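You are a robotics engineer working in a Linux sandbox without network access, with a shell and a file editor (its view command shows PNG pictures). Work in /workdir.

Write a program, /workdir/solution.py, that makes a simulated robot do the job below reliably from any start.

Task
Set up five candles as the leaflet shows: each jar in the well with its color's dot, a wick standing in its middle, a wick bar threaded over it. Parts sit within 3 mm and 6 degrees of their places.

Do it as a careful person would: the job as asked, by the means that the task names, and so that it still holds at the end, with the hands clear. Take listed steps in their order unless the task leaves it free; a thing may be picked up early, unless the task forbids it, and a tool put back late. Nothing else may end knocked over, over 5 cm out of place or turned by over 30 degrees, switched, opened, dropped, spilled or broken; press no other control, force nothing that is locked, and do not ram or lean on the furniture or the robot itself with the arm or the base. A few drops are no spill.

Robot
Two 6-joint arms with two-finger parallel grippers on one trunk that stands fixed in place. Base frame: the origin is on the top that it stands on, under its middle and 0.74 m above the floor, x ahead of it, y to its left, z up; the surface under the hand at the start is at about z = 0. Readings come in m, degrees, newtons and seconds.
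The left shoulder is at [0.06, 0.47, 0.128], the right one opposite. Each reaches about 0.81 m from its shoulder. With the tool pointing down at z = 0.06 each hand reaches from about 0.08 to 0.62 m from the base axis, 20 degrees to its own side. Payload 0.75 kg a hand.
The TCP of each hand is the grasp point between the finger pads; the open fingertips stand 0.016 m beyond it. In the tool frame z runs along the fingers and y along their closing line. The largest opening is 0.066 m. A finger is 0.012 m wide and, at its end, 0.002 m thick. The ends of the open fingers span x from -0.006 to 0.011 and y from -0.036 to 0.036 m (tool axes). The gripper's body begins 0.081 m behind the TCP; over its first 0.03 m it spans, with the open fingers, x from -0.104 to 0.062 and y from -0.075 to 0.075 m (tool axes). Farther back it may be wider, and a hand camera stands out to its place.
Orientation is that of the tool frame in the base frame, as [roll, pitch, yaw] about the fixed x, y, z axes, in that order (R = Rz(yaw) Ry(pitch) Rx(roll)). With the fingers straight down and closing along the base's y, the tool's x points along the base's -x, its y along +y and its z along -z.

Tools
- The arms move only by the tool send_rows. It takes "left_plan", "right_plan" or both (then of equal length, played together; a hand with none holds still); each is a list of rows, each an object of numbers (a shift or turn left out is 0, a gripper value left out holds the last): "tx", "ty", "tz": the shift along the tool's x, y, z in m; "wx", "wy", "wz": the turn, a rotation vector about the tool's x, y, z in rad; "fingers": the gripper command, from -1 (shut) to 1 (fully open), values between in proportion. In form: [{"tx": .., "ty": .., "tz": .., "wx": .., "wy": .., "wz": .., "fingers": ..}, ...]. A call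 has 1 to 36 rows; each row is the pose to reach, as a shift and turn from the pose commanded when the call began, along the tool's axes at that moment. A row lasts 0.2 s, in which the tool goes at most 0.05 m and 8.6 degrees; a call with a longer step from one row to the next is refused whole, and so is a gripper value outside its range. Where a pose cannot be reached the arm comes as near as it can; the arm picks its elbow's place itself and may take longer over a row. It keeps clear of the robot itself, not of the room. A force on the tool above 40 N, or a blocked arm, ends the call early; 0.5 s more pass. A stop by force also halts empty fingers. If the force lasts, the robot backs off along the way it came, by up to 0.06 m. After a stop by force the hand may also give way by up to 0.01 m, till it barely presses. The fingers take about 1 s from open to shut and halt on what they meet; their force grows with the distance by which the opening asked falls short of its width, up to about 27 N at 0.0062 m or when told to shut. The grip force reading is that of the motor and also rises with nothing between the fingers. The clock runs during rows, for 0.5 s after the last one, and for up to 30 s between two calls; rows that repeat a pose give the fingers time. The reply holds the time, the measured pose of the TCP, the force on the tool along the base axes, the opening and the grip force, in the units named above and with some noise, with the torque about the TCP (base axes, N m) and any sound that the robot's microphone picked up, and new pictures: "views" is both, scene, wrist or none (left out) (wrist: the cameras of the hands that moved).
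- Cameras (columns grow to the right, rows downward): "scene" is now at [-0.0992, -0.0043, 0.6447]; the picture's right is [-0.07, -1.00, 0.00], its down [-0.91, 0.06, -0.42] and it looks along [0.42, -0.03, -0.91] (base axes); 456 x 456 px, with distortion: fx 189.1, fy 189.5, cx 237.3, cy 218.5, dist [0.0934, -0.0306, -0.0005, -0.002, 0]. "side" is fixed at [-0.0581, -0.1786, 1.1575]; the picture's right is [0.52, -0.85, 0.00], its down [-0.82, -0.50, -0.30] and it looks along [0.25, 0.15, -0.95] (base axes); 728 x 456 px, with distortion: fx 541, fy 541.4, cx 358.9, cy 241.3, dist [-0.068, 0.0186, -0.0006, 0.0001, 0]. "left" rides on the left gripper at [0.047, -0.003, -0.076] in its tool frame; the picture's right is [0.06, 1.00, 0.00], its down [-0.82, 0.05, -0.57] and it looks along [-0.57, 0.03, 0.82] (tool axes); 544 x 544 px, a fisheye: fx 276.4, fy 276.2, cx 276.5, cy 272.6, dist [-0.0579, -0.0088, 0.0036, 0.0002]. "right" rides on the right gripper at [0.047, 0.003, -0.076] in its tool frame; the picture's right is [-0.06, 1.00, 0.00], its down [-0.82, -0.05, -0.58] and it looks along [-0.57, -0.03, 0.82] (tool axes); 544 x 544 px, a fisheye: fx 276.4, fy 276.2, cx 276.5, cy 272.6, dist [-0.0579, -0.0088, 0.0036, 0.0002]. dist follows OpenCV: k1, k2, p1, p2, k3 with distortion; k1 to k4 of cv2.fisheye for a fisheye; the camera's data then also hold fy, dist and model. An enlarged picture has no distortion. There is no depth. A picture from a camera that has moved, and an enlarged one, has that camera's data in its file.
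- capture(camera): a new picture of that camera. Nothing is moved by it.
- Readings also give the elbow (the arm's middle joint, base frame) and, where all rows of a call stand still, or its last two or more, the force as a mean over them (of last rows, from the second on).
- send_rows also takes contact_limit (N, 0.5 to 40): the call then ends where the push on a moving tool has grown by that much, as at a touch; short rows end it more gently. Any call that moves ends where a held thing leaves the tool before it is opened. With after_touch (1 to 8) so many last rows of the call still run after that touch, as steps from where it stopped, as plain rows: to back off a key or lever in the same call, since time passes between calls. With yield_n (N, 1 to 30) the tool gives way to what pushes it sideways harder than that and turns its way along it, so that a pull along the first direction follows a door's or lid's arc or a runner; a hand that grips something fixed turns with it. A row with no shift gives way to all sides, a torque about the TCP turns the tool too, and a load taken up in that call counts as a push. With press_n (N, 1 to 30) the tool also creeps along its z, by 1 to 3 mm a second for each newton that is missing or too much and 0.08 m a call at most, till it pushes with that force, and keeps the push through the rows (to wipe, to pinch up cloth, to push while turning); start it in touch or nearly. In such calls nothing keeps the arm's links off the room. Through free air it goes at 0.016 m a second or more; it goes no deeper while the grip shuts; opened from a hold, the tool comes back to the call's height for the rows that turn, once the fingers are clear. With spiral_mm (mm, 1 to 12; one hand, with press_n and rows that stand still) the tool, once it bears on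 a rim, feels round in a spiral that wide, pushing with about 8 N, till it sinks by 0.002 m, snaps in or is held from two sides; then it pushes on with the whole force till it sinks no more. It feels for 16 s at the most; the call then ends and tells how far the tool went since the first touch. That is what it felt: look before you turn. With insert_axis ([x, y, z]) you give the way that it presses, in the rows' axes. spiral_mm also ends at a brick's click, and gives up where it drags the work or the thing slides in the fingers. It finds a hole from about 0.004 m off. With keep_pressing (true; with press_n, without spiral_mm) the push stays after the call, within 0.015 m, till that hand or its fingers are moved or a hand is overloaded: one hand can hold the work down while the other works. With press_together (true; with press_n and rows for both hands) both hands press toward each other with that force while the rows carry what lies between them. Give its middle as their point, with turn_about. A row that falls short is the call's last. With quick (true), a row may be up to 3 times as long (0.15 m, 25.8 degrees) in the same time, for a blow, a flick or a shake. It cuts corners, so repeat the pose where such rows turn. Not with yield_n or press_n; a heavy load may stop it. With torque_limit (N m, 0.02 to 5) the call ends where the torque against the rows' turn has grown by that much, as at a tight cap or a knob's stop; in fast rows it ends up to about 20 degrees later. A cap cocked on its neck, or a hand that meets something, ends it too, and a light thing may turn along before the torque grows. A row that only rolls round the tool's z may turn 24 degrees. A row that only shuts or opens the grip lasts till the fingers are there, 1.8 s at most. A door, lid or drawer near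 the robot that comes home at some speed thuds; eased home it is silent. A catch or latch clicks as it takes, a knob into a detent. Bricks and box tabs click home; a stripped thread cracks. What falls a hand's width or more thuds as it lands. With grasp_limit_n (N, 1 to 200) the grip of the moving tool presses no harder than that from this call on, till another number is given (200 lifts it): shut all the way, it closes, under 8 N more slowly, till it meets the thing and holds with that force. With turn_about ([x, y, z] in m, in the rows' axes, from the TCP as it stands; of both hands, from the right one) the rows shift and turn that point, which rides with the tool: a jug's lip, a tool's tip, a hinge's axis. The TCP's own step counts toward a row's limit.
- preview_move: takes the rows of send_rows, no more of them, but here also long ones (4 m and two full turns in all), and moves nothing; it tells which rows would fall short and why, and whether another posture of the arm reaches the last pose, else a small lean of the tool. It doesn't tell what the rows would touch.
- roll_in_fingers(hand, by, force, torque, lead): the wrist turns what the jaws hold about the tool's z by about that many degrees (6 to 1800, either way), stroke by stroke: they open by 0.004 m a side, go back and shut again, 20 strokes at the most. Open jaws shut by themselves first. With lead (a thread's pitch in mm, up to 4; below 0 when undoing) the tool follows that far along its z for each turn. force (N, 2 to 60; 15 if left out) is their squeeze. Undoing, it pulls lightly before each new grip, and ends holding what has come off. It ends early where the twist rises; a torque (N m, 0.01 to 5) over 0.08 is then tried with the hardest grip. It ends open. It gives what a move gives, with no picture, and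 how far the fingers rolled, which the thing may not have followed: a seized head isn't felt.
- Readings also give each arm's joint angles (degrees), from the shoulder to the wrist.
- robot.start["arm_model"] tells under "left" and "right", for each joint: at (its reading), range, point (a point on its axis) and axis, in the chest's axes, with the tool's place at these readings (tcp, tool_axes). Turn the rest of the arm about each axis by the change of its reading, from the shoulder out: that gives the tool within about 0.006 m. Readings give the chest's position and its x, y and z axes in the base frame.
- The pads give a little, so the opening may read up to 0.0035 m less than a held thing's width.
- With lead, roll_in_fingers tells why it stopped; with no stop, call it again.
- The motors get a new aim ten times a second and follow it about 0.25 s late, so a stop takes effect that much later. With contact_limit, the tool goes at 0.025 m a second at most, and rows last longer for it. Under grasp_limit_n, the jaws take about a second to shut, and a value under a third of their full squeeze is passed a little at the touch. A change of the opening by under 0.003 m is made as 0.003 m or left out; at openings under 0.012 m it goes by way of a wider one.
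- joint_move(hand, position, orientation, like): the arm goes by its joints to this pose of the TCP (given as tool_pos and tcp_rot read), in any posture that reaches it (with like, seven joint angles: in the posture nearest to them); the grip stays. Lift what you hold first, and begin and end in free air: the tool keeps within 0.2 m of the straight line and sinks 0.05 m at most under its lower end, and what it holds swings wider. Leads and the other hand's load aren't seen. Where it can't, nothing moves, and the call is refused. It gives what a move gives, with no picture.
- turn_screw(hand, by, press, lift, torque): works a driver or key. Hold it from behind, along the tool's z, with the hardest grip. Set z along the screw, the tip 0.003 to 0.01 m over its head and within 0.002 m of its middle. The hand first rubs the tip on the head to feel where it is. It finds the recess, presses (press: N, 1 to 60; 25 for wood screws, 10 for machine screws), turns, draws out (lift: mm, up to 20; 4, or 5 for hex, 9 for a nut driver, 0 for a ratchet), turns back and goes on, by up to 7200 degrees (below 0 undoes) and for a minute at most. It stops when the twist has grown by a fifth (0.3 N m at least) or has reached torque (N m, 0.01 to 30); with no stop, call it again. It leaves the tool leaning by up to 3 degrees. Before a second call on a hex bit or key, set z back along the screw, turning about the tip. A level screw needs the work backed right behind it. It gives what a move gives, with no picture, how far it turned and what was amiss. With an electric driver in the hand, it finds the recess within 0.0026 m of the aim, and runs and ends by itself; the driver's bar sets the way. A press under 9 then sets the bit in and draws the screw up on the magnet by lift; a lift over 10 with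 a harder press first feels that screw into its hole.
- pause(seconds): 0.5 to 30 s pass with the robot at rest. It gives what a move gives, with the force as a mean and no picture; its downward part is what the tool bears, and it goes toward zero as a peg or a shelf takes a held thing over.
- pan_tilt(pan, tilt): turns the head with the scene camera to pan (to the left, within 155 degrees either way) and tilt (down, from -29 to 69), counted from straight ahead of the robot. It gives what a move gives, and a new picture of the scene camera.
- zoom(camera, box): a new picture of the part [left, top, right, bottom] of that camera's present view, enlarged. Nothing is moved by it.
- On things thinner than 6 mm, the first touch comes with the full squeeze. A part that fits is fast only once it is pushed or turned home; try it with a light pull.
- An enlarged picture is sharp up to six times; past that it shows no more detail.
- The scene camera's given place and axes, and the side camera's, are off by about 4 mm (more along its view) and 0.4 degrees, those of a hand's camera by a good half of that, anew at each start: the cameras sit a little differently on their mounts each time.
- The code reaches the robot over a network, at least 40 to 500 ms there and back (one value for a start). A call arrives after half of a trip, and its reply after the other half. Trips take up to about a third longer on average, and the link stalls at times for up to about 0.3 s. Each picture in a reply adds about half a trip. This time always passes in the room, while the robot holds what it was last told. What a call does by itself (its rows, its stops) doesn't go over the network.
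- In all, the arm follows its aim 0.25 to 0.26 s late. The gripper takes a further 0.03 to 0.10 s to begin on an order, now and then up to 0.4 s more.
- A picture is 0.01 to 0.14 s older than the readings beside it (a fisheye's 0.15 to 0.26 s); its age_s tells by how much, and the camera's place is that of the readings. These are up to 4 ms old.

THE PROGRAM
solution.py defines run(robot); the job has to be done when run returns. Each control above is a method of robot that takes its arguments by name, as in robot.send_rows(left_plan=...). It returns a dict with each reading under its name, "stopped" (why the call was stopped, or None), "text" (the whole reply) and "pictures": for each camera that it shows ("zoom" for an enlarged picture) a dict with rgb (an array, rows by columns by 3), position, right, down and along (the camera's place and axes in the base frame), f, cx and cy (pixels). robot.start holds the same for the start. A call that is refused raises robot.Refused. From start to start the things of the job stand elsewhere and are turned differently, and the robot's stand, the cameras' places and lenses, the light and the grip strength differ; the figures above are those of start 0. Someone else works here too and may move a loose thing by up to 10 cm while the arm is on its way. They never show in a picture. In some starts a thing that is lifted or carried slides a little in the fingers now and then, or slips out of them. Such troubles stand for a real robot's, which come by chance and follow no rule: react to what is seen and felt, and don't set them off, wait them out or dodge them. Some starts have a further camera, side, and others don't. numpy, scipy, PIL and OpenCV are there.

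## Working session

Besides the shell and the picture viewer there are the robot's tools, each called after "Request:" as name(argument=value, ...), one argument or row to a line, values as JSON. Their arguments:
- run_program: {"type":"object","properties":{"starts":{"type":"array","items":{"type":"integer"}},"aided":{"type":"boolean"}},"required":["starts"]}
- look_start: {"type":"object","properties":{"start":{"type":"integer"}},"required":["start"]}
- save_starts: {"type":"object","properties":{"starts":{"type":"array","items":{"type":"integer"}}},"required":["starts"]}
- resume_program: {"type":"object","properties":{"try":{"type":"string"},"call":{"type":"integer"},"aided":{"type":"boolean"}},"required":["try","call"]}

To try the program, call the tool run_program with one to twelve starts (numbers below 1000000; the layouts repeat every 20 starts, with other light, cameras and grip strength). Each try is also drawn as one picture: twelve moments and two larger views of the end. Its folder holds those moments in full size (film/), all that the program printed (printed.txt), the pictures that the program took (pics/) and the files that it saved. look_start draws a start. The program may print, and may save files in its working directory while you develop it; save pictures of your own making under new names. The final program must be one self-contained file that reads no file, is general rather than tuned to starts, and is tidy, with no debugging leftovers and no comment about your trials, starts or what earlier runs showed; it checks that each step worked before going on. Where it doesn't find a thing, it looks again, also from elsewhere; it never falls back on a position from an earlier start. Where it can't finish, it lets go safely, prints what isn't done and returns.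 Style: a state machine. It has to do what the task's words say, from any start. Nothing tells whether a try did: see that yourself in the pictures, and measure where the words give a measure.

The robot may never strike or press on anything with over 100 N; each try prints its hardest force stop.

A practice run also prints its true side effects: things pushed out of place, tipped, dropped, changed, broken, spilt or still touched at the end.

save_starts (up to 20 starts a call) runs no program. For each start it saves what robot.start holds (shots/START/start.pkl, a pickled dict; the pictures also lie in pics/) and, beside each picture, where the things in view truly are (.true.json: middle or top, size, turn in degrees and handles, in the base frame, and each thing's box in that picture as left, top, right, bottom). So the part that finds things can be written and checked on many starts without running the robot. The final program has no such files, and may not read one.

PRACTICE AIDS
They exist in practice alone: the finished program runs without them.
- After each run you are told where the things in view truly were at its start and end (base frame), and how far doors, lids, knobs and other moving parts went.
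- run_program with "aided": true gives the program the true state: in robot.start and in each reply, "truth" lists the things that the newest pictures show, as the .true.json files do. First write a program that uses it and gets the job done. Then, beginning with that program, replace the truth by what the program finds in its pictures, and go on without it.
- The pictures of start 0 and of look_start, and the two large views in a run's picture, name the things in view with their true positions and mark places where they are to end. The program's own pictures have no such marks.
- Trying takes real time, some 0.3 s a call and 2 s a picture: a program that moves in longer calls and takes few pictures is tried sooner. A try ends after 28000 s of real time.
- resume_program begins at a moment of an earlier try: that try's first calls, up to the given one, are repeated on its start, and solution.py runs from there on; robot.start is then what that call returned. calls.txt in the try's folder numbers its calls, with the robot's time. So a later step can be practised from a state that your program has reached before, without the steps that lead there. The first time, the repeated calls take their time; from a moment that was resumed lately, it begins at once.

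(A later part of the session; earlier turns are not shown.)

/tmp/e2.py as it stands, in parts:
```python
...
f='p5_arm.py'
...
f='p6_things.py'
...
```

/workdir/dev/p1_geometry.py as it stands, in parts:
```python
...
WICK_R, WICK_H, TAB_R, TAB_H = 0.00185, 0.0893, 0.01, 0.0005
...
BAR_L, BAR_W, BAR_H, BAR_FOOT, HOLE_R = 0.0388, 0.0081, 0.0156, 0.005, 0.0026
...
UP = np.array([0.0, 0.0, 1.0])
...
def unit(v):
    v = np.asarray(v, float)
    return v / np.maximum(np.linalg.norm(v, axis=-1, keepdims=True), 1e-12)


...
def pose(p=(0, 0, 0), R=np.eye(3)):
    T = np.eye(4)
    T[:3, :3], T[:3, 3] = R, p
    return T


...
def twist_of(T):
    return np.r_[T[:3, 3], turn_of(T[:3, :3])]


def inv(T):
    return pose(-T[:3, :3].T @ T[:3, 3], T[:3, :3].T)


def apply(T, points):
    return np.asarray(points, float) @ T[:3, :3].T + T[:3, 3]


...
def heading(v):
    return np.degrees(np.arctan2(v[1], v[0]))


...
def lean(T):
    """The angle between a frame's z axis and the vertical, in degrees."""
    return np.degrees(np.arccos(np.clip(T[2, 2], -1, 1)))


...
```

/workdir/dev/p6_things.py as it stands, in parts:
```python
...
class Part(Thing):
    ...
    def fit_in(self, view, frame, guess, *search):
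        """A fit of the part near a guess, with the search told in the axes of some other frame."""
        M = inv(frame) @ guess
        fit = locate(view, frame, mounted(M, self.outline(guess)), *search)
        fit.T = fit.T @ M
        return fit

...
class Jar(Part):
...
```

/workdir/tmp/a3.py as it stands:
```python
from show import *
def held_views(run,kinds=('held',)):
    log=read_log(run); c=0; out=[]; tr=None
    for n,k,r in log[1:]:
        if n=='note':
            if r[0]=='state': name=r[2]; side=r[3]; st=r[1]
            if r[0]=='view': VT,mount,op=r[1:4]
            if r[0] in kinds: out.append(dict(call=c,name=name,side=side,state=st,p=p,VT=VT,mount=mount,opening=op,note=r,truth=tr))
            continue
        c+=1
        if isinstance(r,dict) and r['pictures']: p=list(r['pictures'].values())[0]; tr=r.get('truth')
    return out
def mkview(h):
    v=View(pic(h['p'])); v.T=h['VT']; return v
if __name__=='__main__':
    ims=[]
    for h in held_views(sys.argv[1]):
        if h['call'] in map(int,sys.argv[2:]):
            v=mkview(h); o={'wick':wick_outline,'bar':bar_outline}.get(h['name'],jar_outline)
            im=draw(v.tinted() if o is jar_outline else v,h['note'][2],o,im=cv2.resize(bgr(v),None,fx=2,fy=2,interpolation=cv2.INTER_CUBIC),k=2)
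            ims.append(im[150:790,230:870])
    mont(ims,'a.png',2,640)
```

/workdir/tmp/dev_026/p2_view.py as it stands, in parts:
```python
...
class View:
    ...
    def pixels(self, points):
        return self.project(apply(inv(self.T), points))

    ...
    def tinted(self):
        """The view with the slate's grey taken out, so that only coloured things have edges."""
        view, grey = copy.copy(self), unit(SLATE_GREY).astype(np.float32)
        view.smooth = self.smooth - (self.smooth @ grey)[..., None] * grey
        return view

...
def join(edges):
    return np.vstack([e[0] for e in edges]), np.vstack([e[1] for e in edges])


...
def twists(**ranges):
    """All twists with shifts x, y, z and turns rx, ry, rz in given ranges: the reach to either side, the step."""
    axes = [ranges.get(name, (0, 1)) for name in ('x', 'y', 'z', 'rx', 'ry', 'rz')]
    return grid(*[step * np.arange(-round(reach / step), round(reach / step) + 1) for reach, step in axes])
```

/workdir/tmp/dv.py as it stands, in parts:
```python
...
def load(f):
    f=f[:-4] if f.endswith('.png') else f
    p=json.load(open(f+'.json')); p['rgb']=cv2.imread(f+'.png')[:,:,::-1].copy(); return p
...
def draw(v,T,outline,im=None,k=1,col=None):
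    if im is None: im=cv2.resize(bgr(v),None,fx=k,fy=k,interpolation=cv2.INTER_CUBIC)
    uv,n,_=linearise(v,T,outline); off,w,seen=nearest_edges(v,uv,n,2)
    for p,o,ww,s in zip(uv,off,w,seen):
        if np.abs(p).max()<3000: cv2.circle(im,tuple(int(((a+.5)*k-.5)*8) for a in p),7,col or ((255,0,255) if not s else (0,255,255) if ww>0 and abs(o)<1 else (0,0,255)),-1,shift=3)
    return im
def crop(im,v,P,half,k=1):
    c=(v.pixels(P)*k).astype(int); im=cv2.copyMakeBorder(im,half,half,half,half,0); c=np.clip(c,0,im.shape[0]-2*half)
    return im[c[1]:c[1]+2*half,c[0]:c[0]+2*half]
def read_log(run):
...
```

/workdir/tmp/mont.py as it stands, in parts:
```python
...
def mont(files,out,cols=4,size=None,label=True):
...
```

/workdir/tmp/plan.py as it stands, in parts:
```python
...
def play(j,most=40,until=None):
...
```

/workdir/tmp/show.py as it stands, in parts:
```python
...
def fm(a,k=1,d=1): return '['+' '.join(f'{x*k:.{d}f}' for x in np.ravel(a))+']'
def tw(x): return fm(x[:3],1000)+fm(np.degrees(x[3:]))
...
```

```bash
cd /workdir/tmp; cat > c3.py <<'E'
from a3 import *
ims=[]
for h in held_views('032_start57'):
    if h['call'] in (96,99):
        v=mkview(h)
        ims.append(cv2.resize(bgr(v),None,fx=2,fy=2,interpolation=cv2.INTER_CUBIC)[150:790,230:870])
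        t=v.tinted(); im=np.clip(t.smooth[:,:,::-1]*2+128,0,255).astype(np.uint8)
        im=draw(t,h['note'][3],jar_outline,im=cv2.resize(im,None,fx=2,fy=2,interpolation=cv2.INTER_CUBIC),k=2)
        ims.append(im[150:790,230:870])
mont(ims[:2],'a.png',2,640)
ims=[]
for h in held_views('032_start51'):
    if h['call'] in (374,397,400,402,408,412):
        v=mkview(h); k=4
        im=cv2.resize(bgr(v),None,fx=k,fy=k,interpolation=cv2.INTER_CUBIC)
        im=crop(im,v,apply(h['note'][2],BAR_H*UP),220,k).copy(); cv2.putText(im,str(h['call']),(5,20),0,.6,(0,0,255),2); ims.append(im)
mont(ims,'b.png',3,440)
E
python3 c3.py
```

```text
(no output)
```

View /workdir/tmp/a.png

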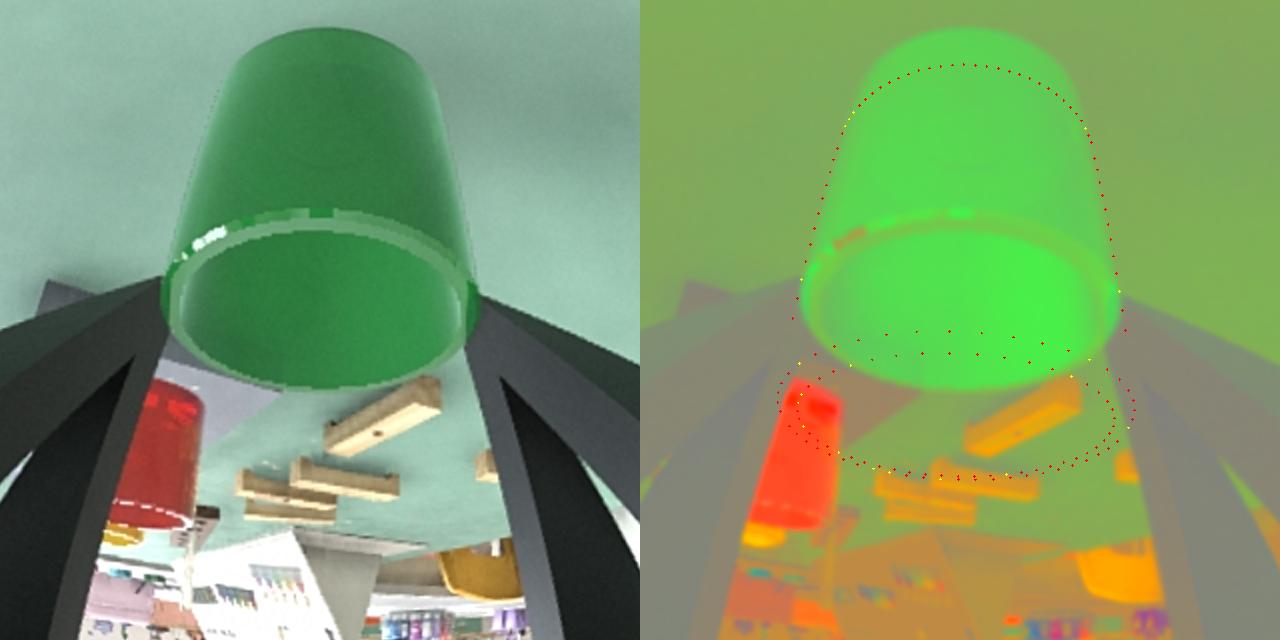

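View /workdir/tmp/b.png

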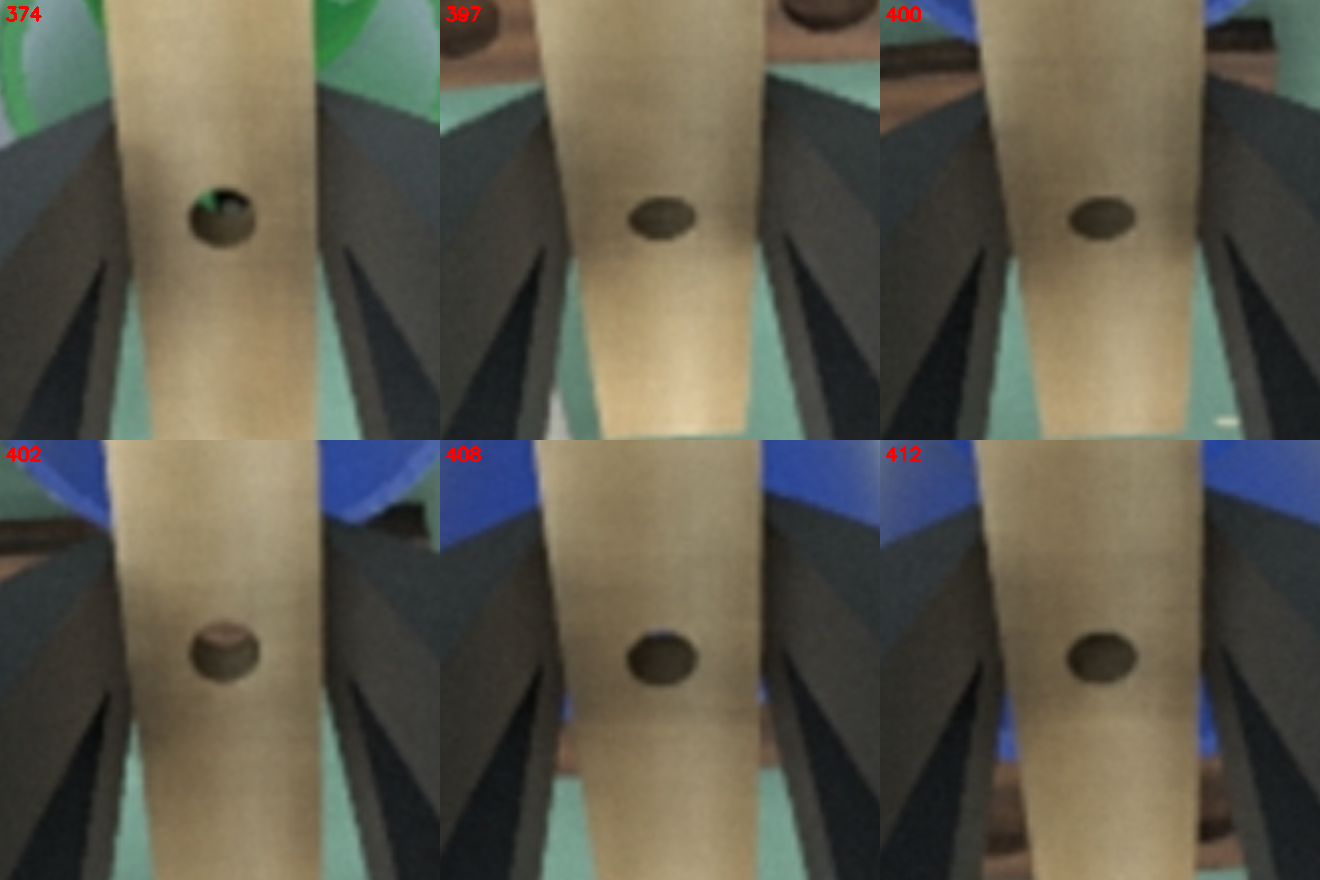

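```bash
cd /workdir/tmp; cat > c4.py <<'E'
from a3 import *
def mk(name): return {'wick':Wick,'bar':Bar}[name]() if name in('wick','bar') else Jar(name.split()[0])
def wide(part,v,guess):
    frame=guess@pose(part.grip_height*UP)
    if isinstance(part,Jar): v=v.tinted()
    sl=twists(x=(0.012,0.001),z=(0.015,0.001),ry=(0.5,0.025))-(0,0,0.009,0,0,0)
    return part.fit_in(v,frame,guess,[0.02,0.001,0.02,0.02,0.5,part.play[5]],sl,8,2,(6,4,3,2,2))
if __name__=='__main__':
  for run,calls in (('032_start57',(96,99,102)),('032_start51',(400,402,408,412,453,456,458))):
    for h in held_views(run):
        if h['call'] in calls:
            v=mkview(h); p=mk(h['name']); g=h['note'][3]; t0=time.time(); f=wide(p,v,g); G=pose(p.grip_height*UP)
            tool=v.T@inv(h['mount'])
            print(run,h['call'],f'q{f.quality:.2f}',tw(twist_of(inv(g@G)@f.T@G)),'lean',round(lean(f.T),1),'in tool',fm(apply(inv(tool)@f.T,p.grip_height*UP),1000),fm(f.T[:3,3],1000),f'{time.time()-t0:.1f}s')
  # all jumps
  for run in sorted(glob.glob('/workdir/runs/02[4-8]*')+glob.glob('/workdir/runs/03[1-9]*')):
    log=pickle.load(open(run+'/log.pkl','rb')); c=0
    for n,k,r in log[1:]:
        if n!='note': c+=1; continue
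        if r[0]=='state': st=r
        if r[0]=='held':
            G=pose(mk(st[2]).grip_height*UP); d=twist_of(inv(r[3]@G)@r[2]@G)
            if np.linalg.norm(d[:3])>0.0025 or abs(d[4])>0.07 or r[1]<0.65: print(run[-11:],c,st[1],st[2],f'q{r[1]:.2f}',tw(d))
E
python3 c4.py > p1.txt; head -10 p1.txt; tail -n +11 p1.txt | wc -l; tail -n +11 p1.txt | grep -v "032_start57" | cut -c1-100 | head -90
```

```text
032_start57 96 q0.83 [0.9 0.1 -19.7][0.1 -0.2 -0.0] lean 0.2 in tool [11.4 0.1 25.1] [249.8 173.3 1.5] 0.2s
032_start57 99 q0.74 [0.9 0.1 -19.7][0.2 -0.2 0.0] lean 0.7 in tool [11.3 0.1 25.1] [250.2 177.2 33.9] 0.2s
032_start57 102 q0.75 [0.8 0.1 -19.7][0.1 -0.3 0.0] lean 1.0 in tool [11.4 0.1 25.1] [248.1 180.5 65.8] 0.2s
032_start51 400 q0.91 [-0.0 0.0 0.0][0.1 0.1 0.0] lean 0.3 in tool [1.0 -0.0 6.5] [264.2 -273.6 104.9] 0.1s
032_start51 402 q0.88 [-2.2 -0.2 1.2][0.0 -21.4 0.3] lean 20.3 in tool [2.7 -0.2 4.6] [267.3 -275.2 97.2] 0.1s
032_start51 408 q0.91 [-0.9 0.4 4.3][0.1 -8.7 2.0] lean 8.8 in tool [0.7 0.0 2.5] [264.9 -272.6 70.0] 0.1s
032_start51 412 q0.91 [0.3 -0.0 -0.2][-0.2 1.1 -0.0] lean 0.8 in tool [0.3 -0.0 2.8] [265.9 -275.4 65.0] 0.1s
032_start51 453 q0.88 [0.1 0.0 -0.1][0.0 0.0 0.0] lean 0.3 in tool [2.5 -0.0 7.6] [293.7 -379.3 115.9] 0.1s
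032_start51 456 q0.93 [-0.2 0.0 -0.7][-0.0 2.0 0.0] lean 2.0 in tool [2.5 -0.0 7.4] [263.3 -357.5 102.4] 0.1s
032_start51 458 q0.93 [-0.0 -0.0 0.0][-0.1 0.2 -0.0] lean 4.5 in tool [2.6 -0.0 7.4] [262.2 -357.8 92.0] 0.1s
116
025_start30 140 insert_jar blue jar q0.85 [-1.7 -0.1 2.5][0.5 -2.3 -0.0]
026_start31 121 insert_jar green jar q0.91 [-1.9 0.0 2.0][-0.2 -6.2 0.0]
026_start32 319 insert_wick wick q0.74 [-0.2 0.2 -10.8][-0.3 -3.7 0.0]
026_start32 321 insert_wick wick q0.77 [-0.0 0.4 5.3][-0.3 2.8 0.0]
026_start32 324 insert_wick wick q0.88 [-0.0 -0.6 3.9][0.7 1.2 -0.0]
026_start33 107 lift red jar q0.80 [-0.3 -0.1 -4.7][0.3 -0.1 0.0]
026_start33 229 insert_jar blue jar q0.63 [-0.0 0.0 0.0][0.1 0.0 0.0]
026_start33 233 insert_jar blue jar q0.78 [-1.2 0.0 0.9][-0.2 -8.5 0.0]
026_start33 363 insert_wick wick q0.86 [-0.2 -0.0 -3.9][0.1 -0.9 0.0]
026_start33 371 insert_wick wick q0.89 [0.0 0.0 2.6][0.0 0.4 -0.0]
026_start33 514 thread_bar bar q0.93 [-0.2 -0.0 -4.2][-0.0 0.8 0.0]
026_start34 135 insert_jar green jar q0.61 [-0.3 0.0 0.2][-0.2 0.4 -0.0]
026_start34 161 insert_jar blue jar q0.72 [-1.5 0.4 2.1][-1.0 -7.4 0.0]
026_start34 355 lift wick q0.85 [-0.1 0.2 -2.9][-0.4 -1.1 0.0]
026_start34 358 insert_wick wick q0.82 [0.2 -0.2 4.3][0.2 0.9 0.0]
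026_start34 387 insert_wick wick q0.82 [-0.1 0.4 -2.5][-0.4 -0.5 0.0]
026_start35 237 insert_wick wick q0.89 [-0.1 0.1 -3.0][0.0 -1.2 -0.0]
026_start35 242 insert_wick wick q0.83 [0.0 0.0 2.9][0.0 1.3 0.0]
026_start36 217 insert_jar purple jar q0.86 [-2.4 -0.2 3.0][0.9 -6.5 -0.0]
026_start36 226 insert_jar purple jar q1.00 [-3.0 0.1 2.8][-0.0 -7.4 0.0]
026_start36 234 insert_jar purple jar q0.95 [-2.7 -0.2 0.7][-0.0 -4.4 -0.0]
026_start36 866 insert_wick wick q0.76 [-0.2 -0.1 -6.5][0.3 8.5 -0.0]
026_start36 872 insert_wick wick q0.73 [0.0 0.1 7.9][-0.4 4.7 0.0]
026_start36 882 insert_wick wick q0.67 [-0.2 0.0 -9.2][0.1 2.0 0.0]
026_start36 884 insert_wick wick q0.68 [-0.2 -0.3 -8.3][0.6 -1.7 0.0]
026_start36 891 insert_wick wick q0.82 [-0.3 0.1 -13.2][-0.2 -2.0 0.0]
026_start37 132 insert_jar green jar q0.72 [0.2 -0.1 0.2][0.2 5.2 -0.0]
026_start37 140 insert_jar green jar q0.51 [-0.4 -0.0 0.2][0.1 0.1 -0.0]
026_start37 187 insert_jar blue jar q0.86 [-2.1 0.0 3.1][0.1 -7.7 -0.0]
026_start37 360 lift wick q0.86 [-0.2 0.3 -3.0][-0.7 -0.5 0.0]
026_start37 391 insert_wick wick q0.88 [-0.1 -0.0 -4.1][-0.1 -1.0 -0.0]
026_start37 436 insert_wick wick q0.83 [-0.1 -0.0 -3.8][0.2 -0.8 0.0]
026_start38 92 insert_jar yellow jar q0.92 [-0.5 0.0 0.6][0.2 -4.0 0.0]
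026_start38 195 insert_jar blue jar q0.62 [-0.7 0.0 0.2][-0.1 0.6 -0.0]
026_start38 242 insert_jar purple jar q0.85 [-2.8 -0.0 2.5][0.2 -9.5 -0.0]
026_start38 376 insert_wick wick q0.83 [0.1 0.2 2.6][-0.2 0.5 -0.0]
026_start38 419 insert_wick wick q0.80 [-0.1 -0.3 -2.5][0.3 -0.7 -0.0]
026_start39 178 insert_jar blue jar q0.66 [-0.5 -0.0 -0.1][-0.4 -7.2 0.0]
026_start39 285 insert_wick wick q0.89 [-0.1 0.4 -3.1][-0.3 -0.2 0.0]
026_start39 602 thread_bar bar q0.99 [0.4 0.0 -3.0][0.1 1.5 0.0]
026_start40 480 lift wick q0.85 [-0.1 -0.1 -4.3][0.2 -1.0 0.0]
026_start40 483 put_down wick q0.86 [0.1 0.0 4.1][0.0 0.9 -0.0]
026_start40 536 insert_wick wick q0.85 [0.2 0.4 5.5][-0.4 1.0 0.0]
026_start40 538 insert_wick wick q0.85 [-0.2 -0.1 -5.2][0.1 -1.0 -0.0]
026_start40 605 insert_wick wick q0.85 [0.2 -0.1 3.2][0.1 0.6 -0.0]
026_start40 607 insert_wick wick q0.83 [-0.1 0.0 -3.0][0.1 -0.5 -0.0]
026_start43 322 insert_jar blue jar q0.64 [-0.1 -0.0 0.1][-0.1 -0.0 0.0]
026_start43 344 insert_jar blue jar q0.63 [0.0 0.0 -0.0][-0.0 -0.0 -0.0]
026_start43 357 insert_jar blue jar q0.64 [-0.0 -0.0 -0.0][-0.0 0.1 0.0]
026_start43 525 insert_wick wick q0.86 [0.1 -0.2 2.6][0.2 0.4 -0.0]
026_start43 543 insert_wick wick q0.88 [0.1 0.2 2.6][0.1 0.4 0.0]
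026_start44 511 insert_wick wick q0.62 [0.0 0.0 0.2][0.1 0.1 -0.0]
026_start44 536 insert_wick wick q0.64 [0.0 0.3 -0.1][-0.2 -0.2 0.0]
026_start44 549 insert_wick wick q0.64 [0.0 -0.1 0.3][-0.2 -0.1 0.0]
026_start44 551 insert_wick wick q0.74 [0.0 0.1 -3.9][0.1 -2.4 0.0]
026_start44 572 insert_wick wick q0.79 [-0.0 -0.4 -4.3][0.4 -2.0 0.0]
026_start44 574 insert_wick wick q0.80 [0.0 0.3 4.4][-0.3 1.8 0.0]
026_start44 630 insert_wick wick q0.64 [0.0 -0.1 -0.0][0.3 -0.2 0.0]
026_start44 658 insert_wick wick q0.64 [0.0 -0.0 -0.3][0.0 0.3 0.0]
026_start44 677 insert_wick wick q0.59 [-0.0 0.2 0.1][-0.3 0.9 -0.0]
026_start44 679 insert_wick wick q0.64 [0.0 -0.2 0.1][0.2 -0.5 -0.0]
026_start44 686 insert_wick wick q0.62 [-0.0 0.2 -0.0][-0.4 0.8 0.0]
027_start36 106 insert_jar green jar q0.63 [-0.2 0.0 0.1][0.1 0.5 -0.0]
027_start36 332 seat_bar bar q0.87 [-2.8 -0.1 0.8][-0.2 -1.9 -0.3]
027_start36 449 seat_bar bar q0.92 [-2.7 0.0 0.7][0.0 -2.0 0.1]
027_start36 466 lift bar q0.91 [-0.6 0.2 3.9][-0.3 0.1 -0.2]
028_start20 169 insert_jar blue jar q0.59 [0.3 0.0 -0.1][-0.2 -0.0 0.0]
028_start20 172 insert_jar blue jar q0.62 [-0.2 -0.1 0.1][-0.1 -0.1 0.0]
028_start20 340 insert_wick wick q0.80 [0.0 -0.1 2.9][0.1 0.5 -0.0]
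028_start23 160 insert_jar blue jar q0.64 [-0.3 -0.1 0.3][-0.0 0.6 0.0]
028_start33 141 lift green jar q0.57 [0.0 0.1 -0.2][-0.2 -0.0 0.0]
028_start33 153 insert_jar green jar q0.64 [-0.1 0.0 0.1][0.1 -0.1 0.0]
028_start33 288 insert_wick wick q0.64 [-0.0 -0.1 -0.3][0.2 -0.1 -0.0]
028_start33 508 put_down bar q0.93 [-0.3 0.0 -3.9][0.0 0.1 -0.1]
028_start33 565 put_down bar q0.91 [0.8 -0.0 -2.4][0.2 0.6 -0.1]
028_start39 171 insert_jar blue jar q0.61 [-0.2 -0.1 -0.0][-0.6 -5.8 -0.0]
028_start39 308 insert_wick wick q0.85 [0.0 -0.3 3.3][0.3 0.7 0.0]
028_start39 310 insert_wick wick q0.85 [-0.0 0.0 -5.3][-0.1 -1.2 -0.0]
028_start39 332 insert_wick wick q0.86 [0.0 -0.2 2.6][0.2 0.4 -0.0]
028_start41 88 insert_jar yellow jar q0.93 [0.2 -0.1 -4.9][-0.2 2.2 0.0]
028_start41 296 insert_wick wick q0.85 [0.0 -0.1 3.7][0.1 0.6 -0.0]
028_start41 298 insert_wick wick q0.85 [-0.0 0.1 -3.6][-0.1 -0.7 0.0]
028_start41 320 insert_wick wick q0.80 [0.0 -0.2 3.0][0.2 0.6 -0.0]
028_start41 323 insert_wick wick q0.85 [-0.0 0.2 -4.2][-0.1 0.2 -0.0]
028_start42 170 insert_jar blue jar q0.62 [0.1 -0.0 -0.2][-0.1 -2.8 -0.0]
028_start42 175 insert_jar blue jar q0.64 [0.0 -0.0 -0.0][-0.0 0.1 -0.0]
028_start42 181 insert_jar blue jar q0.62 [0.0 -0.0 -0.0][-0.1 -0.0 -0.0]
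028_start42 215 insert_jar purple jar q0.64 [0.6 0.0 -0.1][-0.0 -0.0 0.0]
028_start45 139 lift blue jar q0.62 [0.7 0.1 0.0][-0.1 0.6 0.0]
028_start45 153 insert_jar blue jar q0.63 [-0.3 0.1 0.1][-0.0 0.5 0.0]
```

```bash
cd /workdir/tmp; cat > c5.py <<'E'
from a3 import *
ims=[]
for h in held_views('032_start51',('view',)):
    if h['call'] in (397,400,402,421,430,472):
        v=mkview(h); P=np.array([0.263,-0.2746,0.06])
        px=np.linalg.norm(v.pixels(P+v.T[:3,0]*0.06)-v.pixels(P)); k=190/px
        im=cv2.resize(bgr(v),None,fx=k,fy=k,interpolation=cv2.INTER_CUBIC)
        im=crop(im,v,P,220,k).copy(); cv2.putText(im,str(h['call']),(5,20),0,.6,(0,0,255),2); ims.append(im)
mont(ims,'b.png',3,440)
E
python3 c5.py
```

```text
(no output)
```

View /workdir/tmp/b.png

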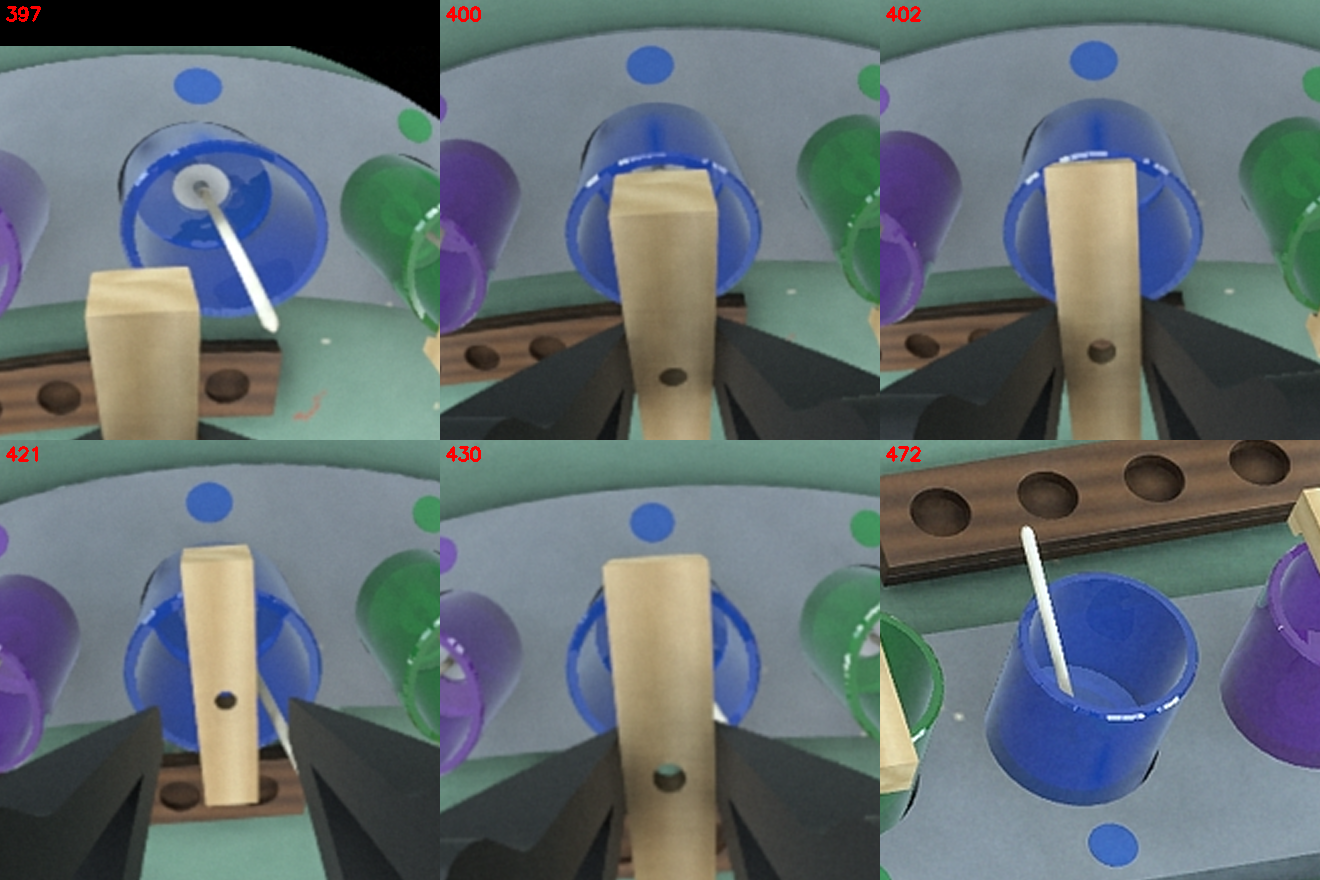

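```bash
cd /workdir/tmp; cat > c6.py <<'E'
from show import *
R=[]
for run in sorted(glob.glob('/workdir/runs/02[5-8]*')+glob.glob('/workdir/runs/03[1-9]*')):
    log=pickle.load(open(run+'/log.pkl','rb')); c=0; held=[]
    for n,k,r in log[1:]:
        if n!='note': c+=1; continue
        if r[0]=='state': st=r
        if r[0]=='view': VT=r[1]
        if r[0]=='plan': pl=r
        if r[0]=='tip': tip=r
        if r[0]=='align': al=r[1]
        if r[0]=='held': held.append(r)
        if r[0]=='down' and st[1]=='thread_bar':
            h=held[-1]; G=pose(0.0125*UP); d=twist_of(inv(h[3]@G)@h[2]@G); ray=unit(h[2][:3,3]-VT[:3,3])
            R.append((run[-11:],c,st[3][0],np.degrees(np.arccos(-ray[2])),heading(ray),h[1],*al[:3]*1000,*r[2][:3]*1000,np.degrees(r[3][1]),np.linalg.norm(d[:3])*1000,np.degrees(d[4]),*tip[2]*1000))
A=np.array([r[3:] for r in R]); print(len(A))
names='view head q alx aly alz dx dy dz lag shift rot tx ty tz'.split()
for i,n in enumerate(names): print(n,np.percentile(A[:,i],[0,5,50,95,100]))
for r in R:
    if r[12]>0.55 or abs(r[14])>2.5 or r[13]>1.2 or np.hypot(r[9],r[10])>1.7 or r[11]>-4.2: print(r[:3],' '.join(f'{n}{x:.1f}' for n,x in zip(names,r[3:])))
print(np.histogram(A[:,0],np.arange(0,80,10)))
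E
python3 c6.py
```

```text
178
view [20.61 23.21 26.35 43.54 58.55]
head [-11.16  -8.84  -4.61   7.05  10.09]
q [0.54 0.88 0.93 0.99 1.  ]
alx [-0.86 -0.61  0.02  0.66  0.84]
aly [-0.87 -0.66 -0.11  0.47  0.71]
alz [-1.95 -1.63 -0.14  1.27  1.72]
dx [-1.94 -1.06 -0.15  0.89  1.42]
dy [-2.36 -1.11 -0.03  1.11  1.73]
dz [-9.31 -7.72 -5.79 -4.06 -0.24]
lag [-0.71 -0.45 -0.09  0.24  0.79]
shift [0.   0.02 0.07 0.27 0.96]
rot [-2.97 -0.21  0.    0.22  2.1 ]
tx [-1.92 -1.4  -0.25  0.73  1.56]
ty [-1.72 -1.16  0.06  1.08  1.8 ]
tz [-1.07 -0.77 -0.18  0.52  0.92]
('025_start30', 475, 'r') view41.2 head-6.5 q1.0 alx-0.2 aly0.3 alz-1.3 dx-0.9 dy-0.3 dz-4.2 lag0.6 shift0.0 rot-0.0 tx0.2 ty-0.3 tz-0.2
('026_start32', 696, 'r') view24.6 head-3.2 q1.0 alx-0.1 aly0.6 alz-1.0 dx1.1 dy0.2 dz-0.2 lag0.5 shift1.0 rot-3.0 tx1.6 ty-0.7 tz0.6
('026_start33', 560, 'r') view25.7 head-6.7 q1.0 alx0.5 aly-0.5 alz-0.1 dx-0.6 dy-2.4 dz-9.2 lag-0.2 shift0.1 rot0.3 tx0.3 ty0.8 tz0.4
('026_start34', 502, 'l') view33.0 head0.8 q1.0 alx-0.1 aly-0.8 alz-2.0 dx-0.1 dy0.4 dz-4.0 lag0.1 shift0.1 rot-0.1 tx-0.6 ty1.8 tz-0.2
('026_start34', 650, 'r') view33.7 head-6.0 q1.0 alx-0.4 aly-0.1 alz-0.3 dx-0.2 dy1.7 dz-5.3 lag0.1 shift0.2 rot-0.1 tx-1.2 ty0.0 tz-0.1
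('026_start35', 407, 'l') view25.4 head7.6 q0.9 alx0.4 aly0.3 alz-0.2 dx0.3 dy0.6 dz-4.1 lag-0.1 shift0.2 rot0.3 tx-0.2 ty0.4 tz0.2
('026_start37', 539, 'r') view24.5 head-2.1 q0.9 alx-0.6 aly-0.4 alz1.1 dx1.0 dy1.3 dz-3.2 lag0.1 shift0.0 rot-0.1 tx-0.6 ty0.6 tz-0.5
('026_start37', 599, 'r') view33.6 head-3.5 q1.0 alx0.3 aly-0.1 alz-0.5 dx-1.9 dy0.2 dz-5.1 lag-0.1 shift0.1 rot-0.0 tx-0.3 ty-0.1 tz-0.5
('026_start39', 613, 'r') view26.3 head-8.2 q1.0 alx0.3 aly0.2 alz-0.9 dx-1.9 dy-0.6 dz-5.9 lag0.1 shift0.1 rot-0.1 tx-0.3 ty-1.2 tz-0.4
('026_start40', 816, 'r') view32.5 head-6.4 q1.0 alx-0.6 aly-0.1 alz-1.4 dx1.1 dy-1.4 dz-5.4 lag-0.0 shift0.0 rot0.0 tx-0.0 ty0.3 tz-0.4
('026_start44', 768, 'r') view26.4 head-5.4 q0.9 alx0.7 aly-0.3 alz-0.6 dx0.5 dy1.7 dz-5.0 lag-0.2 shift0.1 rot0.1 tx-0.1 ty1.4 tz0.1
('028_start33', 421, 'l') view25.5 head5.8 q0.9 alx0.4 aly0.2 alz1.2 dx-0.8 dy-0.0 dz-3.3 lag-0.1 shift0.0 rot0.0 tx-1.2 ty-0.1 tz0.1
('028_start39', 581, 'r') view24.9 head-8.4 q0.9 alx-0.1 aly-0.0 alz-1.8 dx-0.1 dy-0.3 dz-3.9 lag0.2 shift0.1 rot-0.1 tx-0.0 ty0.3 tz0.1
('028_start42', 374, 'l') view26.6 head5.8 q0.9 alx-0.2 aly-0.9 alz-1.7 dx0.7 dy0.0 dz-3.7 lag-0.0 shift0.1 rot0.0 tx-0.5 ty-0.4 tz0.3
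('028_start47', 478, 'r') view26.3 head-6.1 q0.9 alx-0.0 aly-0.3 alz-0.0 dx0.3 dy0.4 dz-4.0 lag-0.0 shift0.1 rot0.0 tx-0.4 ty-0.4 tz-0.2
('028_start49', 379, 'l') view25.9 head7.0 q0.9 alx0.3 aly0.2 alz-0.6 dx-1.3 dy-0.3 dz-4.1 lag0.0 shift1.0 rot-0.5 tx-1.8 ty0.3 tz0.3
('032_start50', 422, 'r') view39.7 head-5.0 q0.9 alx0.0 aly-0.4 alz-1.1 dx-1.2 dy0.2 dz-5.4 lag0.6 shift0.0 rot0.0 tx0.3 ty0.4 tz-0.0
('032_start50', 478, 'r') view22.3 head-6.6 q0.9 alx-0.3 aly0.1 alz0.2 dx-0.4 dy-0.9 dz-5.4 lag0.6 shift0.1 rot-0.3 tx0.2 ty0.3 tz-0.2
('032_start51', 402, 'r') view43.1 head-2.1 q0.5 alx-0.0 aly-0.8 alz-1.5 dx1.4 dy-0.6 dz-3.9 lag0.8 shift0.5 rot-2.8 tx0.4 ty0.2 tz-0.2
('032_start55', 497, 'r') view51.0 head-4.9 q1.0 alx0.7 aly-0.2 alz0.5 dx-0.7 dy-0.6 dz-3.5 lag0.3 shift0.0 rot0.0 tx0.3 ty0.5 tz-0.5
(array([  0,   0, 110,  51,  11,   6,   0]), array([ 0, 10, 20, 30, 40, 50, 60, 70]))
```

```bash
cd /workdir/tmp; cat > c7.py <<'E'
from c4 import *
runs=sorted(glob.glob('/workdir/runs/02[6-8]*')+glob.glob('/workdir/runs/03[1-9]*'))[int(sys.argv[1])::2]
n=0
for run in runs:
    run=run.split('/')[-1]
    for h in held_views(run):
        if h['note'][1]<0.8:
            v=mkview(h); p=mk(h['name']); g=h['note'][3]; f=wide(p,v,g); G=pose(p.grip_height*UP); n+=1
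            if f.quality>h['note'][1]+0.06: print(run,h['call'],h['state'],h['name'],f'q{h["note"][1]:.2f} -> {f.quality:.2f}',tw(twist_of(inv(h['note'][2]@G)@f.T@G)))
print(n)
E
(python3 c7.py 0 > p1.txt & python3 c7.py 1 > p2.txt; wait); cat p1.txt p2.txt | grep -v 032_start57
cat > c5.py <<'E'
from a3 import *
h=[h for h in held_views('032_start51',('view',)) if h['call']==421][0]
v=mkview(h); T=[r[3][0][1] for n,k,r in read_log('032_start51') if n=='note' and r[0]=='lose'][0]
im=draw(v,T,wick_outline,k=2); cv2.imwrite('a.png',crop(im,v,T[:3,3],200,2))
E
python3 c5.py
```

```text
026_start33 326 insert_wick wick q0.67 -> 0.79 [7.7 -0.2 -4.6][0.0 2.8 -0.0]
026_start37 140 insert_jar green jar q0.51 -> 0.63 [0.2 0.1 0.4][-0.0 0.2 -0.0]
026_start37 434 insert_wick wick q0.77 -> 0.83 [6.3 -0.3 -0.4][0.3 4.5 -0.0]
026_start39 255 lift purple jar q0.79 -> 0.92 [-0.0 0.0 0.4][-0.0 0.1 -0.0]
026_start39 295 insert_wick wick q0.73 -> 0.83 [-8.3 0.6 -13.0][-0.9 -11.7 0.0]
026_start43 622 insert_wick wick q0.77 -> 0.85 [7.4 -0.7 4.8][0.6 6.5 0.0]
028_start23 295 insert_wick wick q0.74 -> 0.82 [8.2 -0.3 5.9][0.3 7.7 -0.0]
028_start39 293 insert_wick wick q0.67 -> 0.76 [-4.0 0.2 2.8][0.0 -1.6 0.0]
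028_start39 345 insert_wick wick q0.74 -> 0.80 [5.7 -0.4 4.0][0.3 5.2 -0.0]
028_start48 111 lift yellow jar q0.59 -> 0.81 [-0.2 -0.1 -2.2][0.0 -0.9 -0.0]
031_start22 405 insert_wick wick q0.77 -> 0.85 [-6.3 0.2 -18.8][-0.4 -12.7 -0.0]
032_start52 293 insert_wick wick q0.77 -> 0.85 [7.6 -0.5 5.4][0.4 7.2 0.0]
246
026_start32 214 insert_jar blue jar q0.72 -> 0.81 [0.4 -0.2 0.1][-0.9 -0.7 -0.0]
026_start32 224 insert_jar blue jar q0.70 -> 0.80 [0.4 -0.1 0.1][-0.4 -0.7 0.0]
026_start32 226 insert_jar blue jar q0.72 -> 0.80 [0.3 -0.1 0.2][-0.5 -0.6 0.0]
026_start32 319 insert_wick wick q0.74 -> 0.80 [-8.8 0.3 -2.6][-0.3 -7.7 -0.0]
026_start32 321 insert_wick wick q0.77 -> 0.91 [-11.3 -0.0 0.3][0.1 -9.1 -0.0]
026_start34 135 insert_jar green jar q0.61 -> 0.69 [0.1 0.1 0.5][-0.1 0.0 -0.0]
026_start34 161 insert_jar blue jar q0.72 -> 0.88 [0.0 -0.1 0.4][-0.4 -0.0 -0.0]
026_start36 863 insert_wick wick q0.70 -> 0.80 [9.5 -0.7 0.1][0.6 6.9 0.0]
026_start36 882 insert_wick wick q0.67 -> 0.85 [10.5 -0.6 2.0][0.3 8.4 -0.0]
026_start36 884 insert_wick wick q0.68 -> 0.79 [-10.1 0.6 0.7][-0.5 -10.3 0.1]
026_start38 195 insert_jar blue jar q0.62 -> 0.72 [0.1 0.0 0.5][-0.0 0.2 0.0]
026_start40 376 insert_wick wick q0.76 -> 0.82 [12.0 0.4 -7.3][-0.1 4.5 0.0]
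026_start40 379 insert_wick wick q0.74 -> 0.80 [6.4 0.2 -3.5][-0.1 2.2 -0.0]
026_start40 384 insert_wick wick q0.76 -> 0.82 [8.1 0.3 -4.6][-0.2 2.9 -0.0]
026_start40 500 lift wick q0.79 -> 0.86 [-10.0 -0.7 -4.6][0.6 -8.8 0.0]
026_start44 509 insert_wick wick q0.73 -> 0.79 [7.6 -0.3 -4.6][0.2 2.8 0.0]
026_start44 511 insert_wick wick q0.62 -> 0.74 [-5.7 0.2 -16.0][-0.7 -19.1 -0.0]
026_start44 534 insert_wick wick q0.68 -> 0.79 [-3.3 0.3 -20.6][-0.7 -12.1 0.0]
026_start44 536 insert_wick wick q0.64 -> 0.80 [-4.5 0.2 -19.2][-0.3 -12.0 -0.0]
026_start44 538 insert_wick wick q0.73 -> 0.79 [-3.5 0.1 -19.9][-0.2 -11.7 -0.0]
026_start44 542 insert_wick wick q0.73 -> 0.82 [-2.9 -0.0 -20.8][-0.2 -12.1 -0.0]
026_start44 547 insert_wick wick q0.73 -> 0.82 [-4.9 0.1 -18.8][-0.2 -12.1 0.0]
026_start44 549 insert_wick wick q0.64 -> 0.80 [-3.5 0.1 -19.1][-0.6 -17.9 -0.0]
026_start44 563 insert_wick wick q0.74 -> 0.83 [-4.3 0.1 -18.6][-0.2 -11.6 -0.0]
026_start44 570 insert_wick wick q0.76 -> 0.85 [5.8 -0.3 -3.6][0.2 1.9 0.0]
026_start44 572 insert_wick wick q0.79 -> 0.85 [2.5 -0.0 4.2][0.0 2.9 -0.0]
026_start44 582 insert_wick wick q0.68 -> 0.79 [-3.8 0.1 -18.7][-0.4 -12.9 -0.0]
026_start44 619 insert_wick wick q0.67 -> 0.88 [14.8 -0.5 -5.8][0.2 6.7 0.0]
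026_start44 628 insert_wick wick q0.68 -> 0.76 [-4.8 0.1 -16.8][-0.6 -21.7 -0.0]
026_start44 632 insert_wick wick q0.71 -> 0.77 [-5.6 0.3 -16.9][-0.9 -17.4 0.0]
026_start44 650 insert_wick wick q0.65 -> 0.86 [21.2 -0.8 -9.0][0.2 10.0 -0.0]
026_start44 656 insert_wick wick q0.71 -> 0.83 [7.0 -0.3 -2.6][0.2 3.7 0.0]
026_start44 658 insert_wick wick q0.64 -> 0.77 [4.1 -0.1 -1.2][0.1 1.4 -0.0]
026_start44 669 insert_wick wick q0.68 -> 0.88 [20.0 -0.7 -8.6][0.2 9.3 -0.0]
026_start44 677 insert_wick wick q0.59 -> 0.70 [-6.5 0.2 -14.7][-0.6 -25.8 -0.0]
026_start44 679 insert_wick wick q0.64 -> 0.80 [-3.6 0.2 -19.6][-0.6 -13.2 0.0]
026_start44 686 insert_wick wick q0.62 -> 0.68 [1.7 -0.0 -0.0][0.1 0.6 0.0]
028_start20 288 insert_wick wick q0.68 -> 0.76 [-5.7 -0.1 -14.5][0.3 -10.3 -0.0]
028_start20 384 insert_wick wick q0.77 -> 0.83 [-1.6 0.1 0.7][-0.0 -1.0 0.0]
028_start33 286 insert_wick wick q0.70 -> 0.76 [-9.3 0.3 -9.4][-0.5 -10.5 0.0]
028_start41 245 insert_wick wick q0.71 -> 0.79 [3.0 -0.2 -2.0][0.2 1.0 0.0]
028_start45 236 insert_wick wick q0.77 -> 0.85 [-5.1 0.4 3.4][-0.3 -3.1 -0.0]
028_start45 240 insert_wick wick q0.74 -> 0.80 [-7.7 0.4 -15.6][-0.5 -10.9 0.0]
028_start49 283 insert_wick wick q0.73 -> 0.79 [-4.9 0.6 -1.0][-0.4 -4.0 -0.0]
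032_start51 295 insert_wick wick q0.74 -> 0.86 [9.6 -0.2 5.2][0.1 8.6 0.0]
032_start51 402 thread_bar bar q0.54 -> 0.88 [-2.1 0.2 1.6][0.2 -18.6 1.9]
032_start53 235 insert_wick wick q0.74 -> 0.82 [-6.3 -0.0 -11.5][0.0 -9.2 -0.0]
032_start55 68 lift red jar q0.62 -> 0.81 [0.8 -0.1 -2.1][-0.1 0.2 0.0]
032_start60 224 insert_wick wick q0.71 -> 0.82 [-4.3 -0.1 -15.9][0.3 -12.3 0.0]
032_start60 247 insert_wick wick q0.70 -> 0.77 [7.9 -0.2 2.9][0.1 7.0 -0.0]
314
```

View /workdir/tmp/a.png

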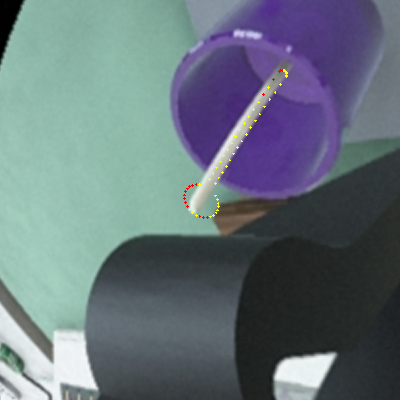

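```bash
cd /workdir/tmp; cat > c8.py <<'E'
from show import *
R=[]
for run in sorted(glob.glob('/workdir/runs/02[5-8]*')+glob.glob('/workdir/runs/031*')):
    log=pickle.load(open(run+'/log.pkl','rb')); c=0; tr=None
    for n,k,r in log[1:]:
        if n!='note':
            c+=1
            if isinstance(r,dict) and r.get('truth') and r['pictures']: tr=r['truth']
            continue
        if r[0]=='state': st=r
        if r[0]=='view': VT=r[1]
        if r[0]=='held': h=r
        if r[0]=='tip': tip=r; trw=tr; VW=VT
        if r[0]=='align' and st[1]=='thread_bar' and tr:
            be=apply(h[2],BAR_H/2*UP); we=apply(tip[3],WICK_H/2*UP); te=apply(tip[3],WICK_H*UP)
            b=min((np.array(t['centre']) for t in tr if 'bar' in t['name']),key=lambda p:np.linalg.norm(p-be))
            w=min((np.array(t['centre']) for t in trw if 'waxed' in t['name']),key=lambda p:np.linalg.norm(p-we))
            ray=unit(be-VT[:3,3])
            if np.linalg.norm(b-be)<0.012 and np.linalg.norm(w-we)<0.012:
                R.append((np.degrees(np.arctan2(ray[0],-ray[2])),st[3]=='left',*((be-b)-(te-w-WICK_H/2*UP))*1000,*((be-b)-(we-w))*1000,int(run.split('start')[1])))
A=np.array(R); print(len(A))
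for lo,hi in ((0,25),(25,30),(30,38),(38,70)):
    for s in (0,1):
        B=A[(abs(A[:,0])>=lo)&(abs(A[:,0])<hi)&(A[:,1]==s)]
        if len(B): print(lo,hi,s,len(B),'tip',B[:,2:5].mean(0),B[:,2:5].std(0),'mid',B[:,5:8].mean(0),B[:,5:8].std(0))
E
python3 c8.py
```

```text
166
0 25 0 1 tip [-0.1   0.37  0.75] [0. 0. 0.] mid [-0.43  0.14  0.75] [0. 0. 0.]
0 25 1 1 tip [0.21 0.13 0.6 ] [0. 0. 0.] mid [-0.2   0.29  0.6 ] [0. 0. 0.]
25 30 0 73 tip [0.13 0.36 0.25] [0.67 0.58 0.54] mid [0.11 0.31 0.25] [0.73 0.55 0.54]
25 30 1 29 tip [ 0.15 -0.11 -0.04] [0.56 0.35 0.65] mid [ 0.03  0.04 -0.04] [0.59 0.33 0.65]
30 38 0 20 tip [0.34 0.22 0.25] [0.64 0.26 0.4 ] mid [0.19 0.19 0.25] [0.64 0.25 0.4 ]
30 38 1 11 tip [0.69 0.18 0.21] [0.68 0.43 0.43] mid [0.5  0.28 0.21] [0.58 0.45 0.43]
38 70 0 29 tip [0.35 0.06 0.49] [0.79 0.54 0.57] mid [ 0.15 -0.01  0.49] [0.75 0.54 0.57]
38 70 1 2 tip [ 1.31 -0.2   0.34] [0.53 0.7  0.25] mid [ 1.27 -0.06  0.34] [0.37 0.65 0.25]
```

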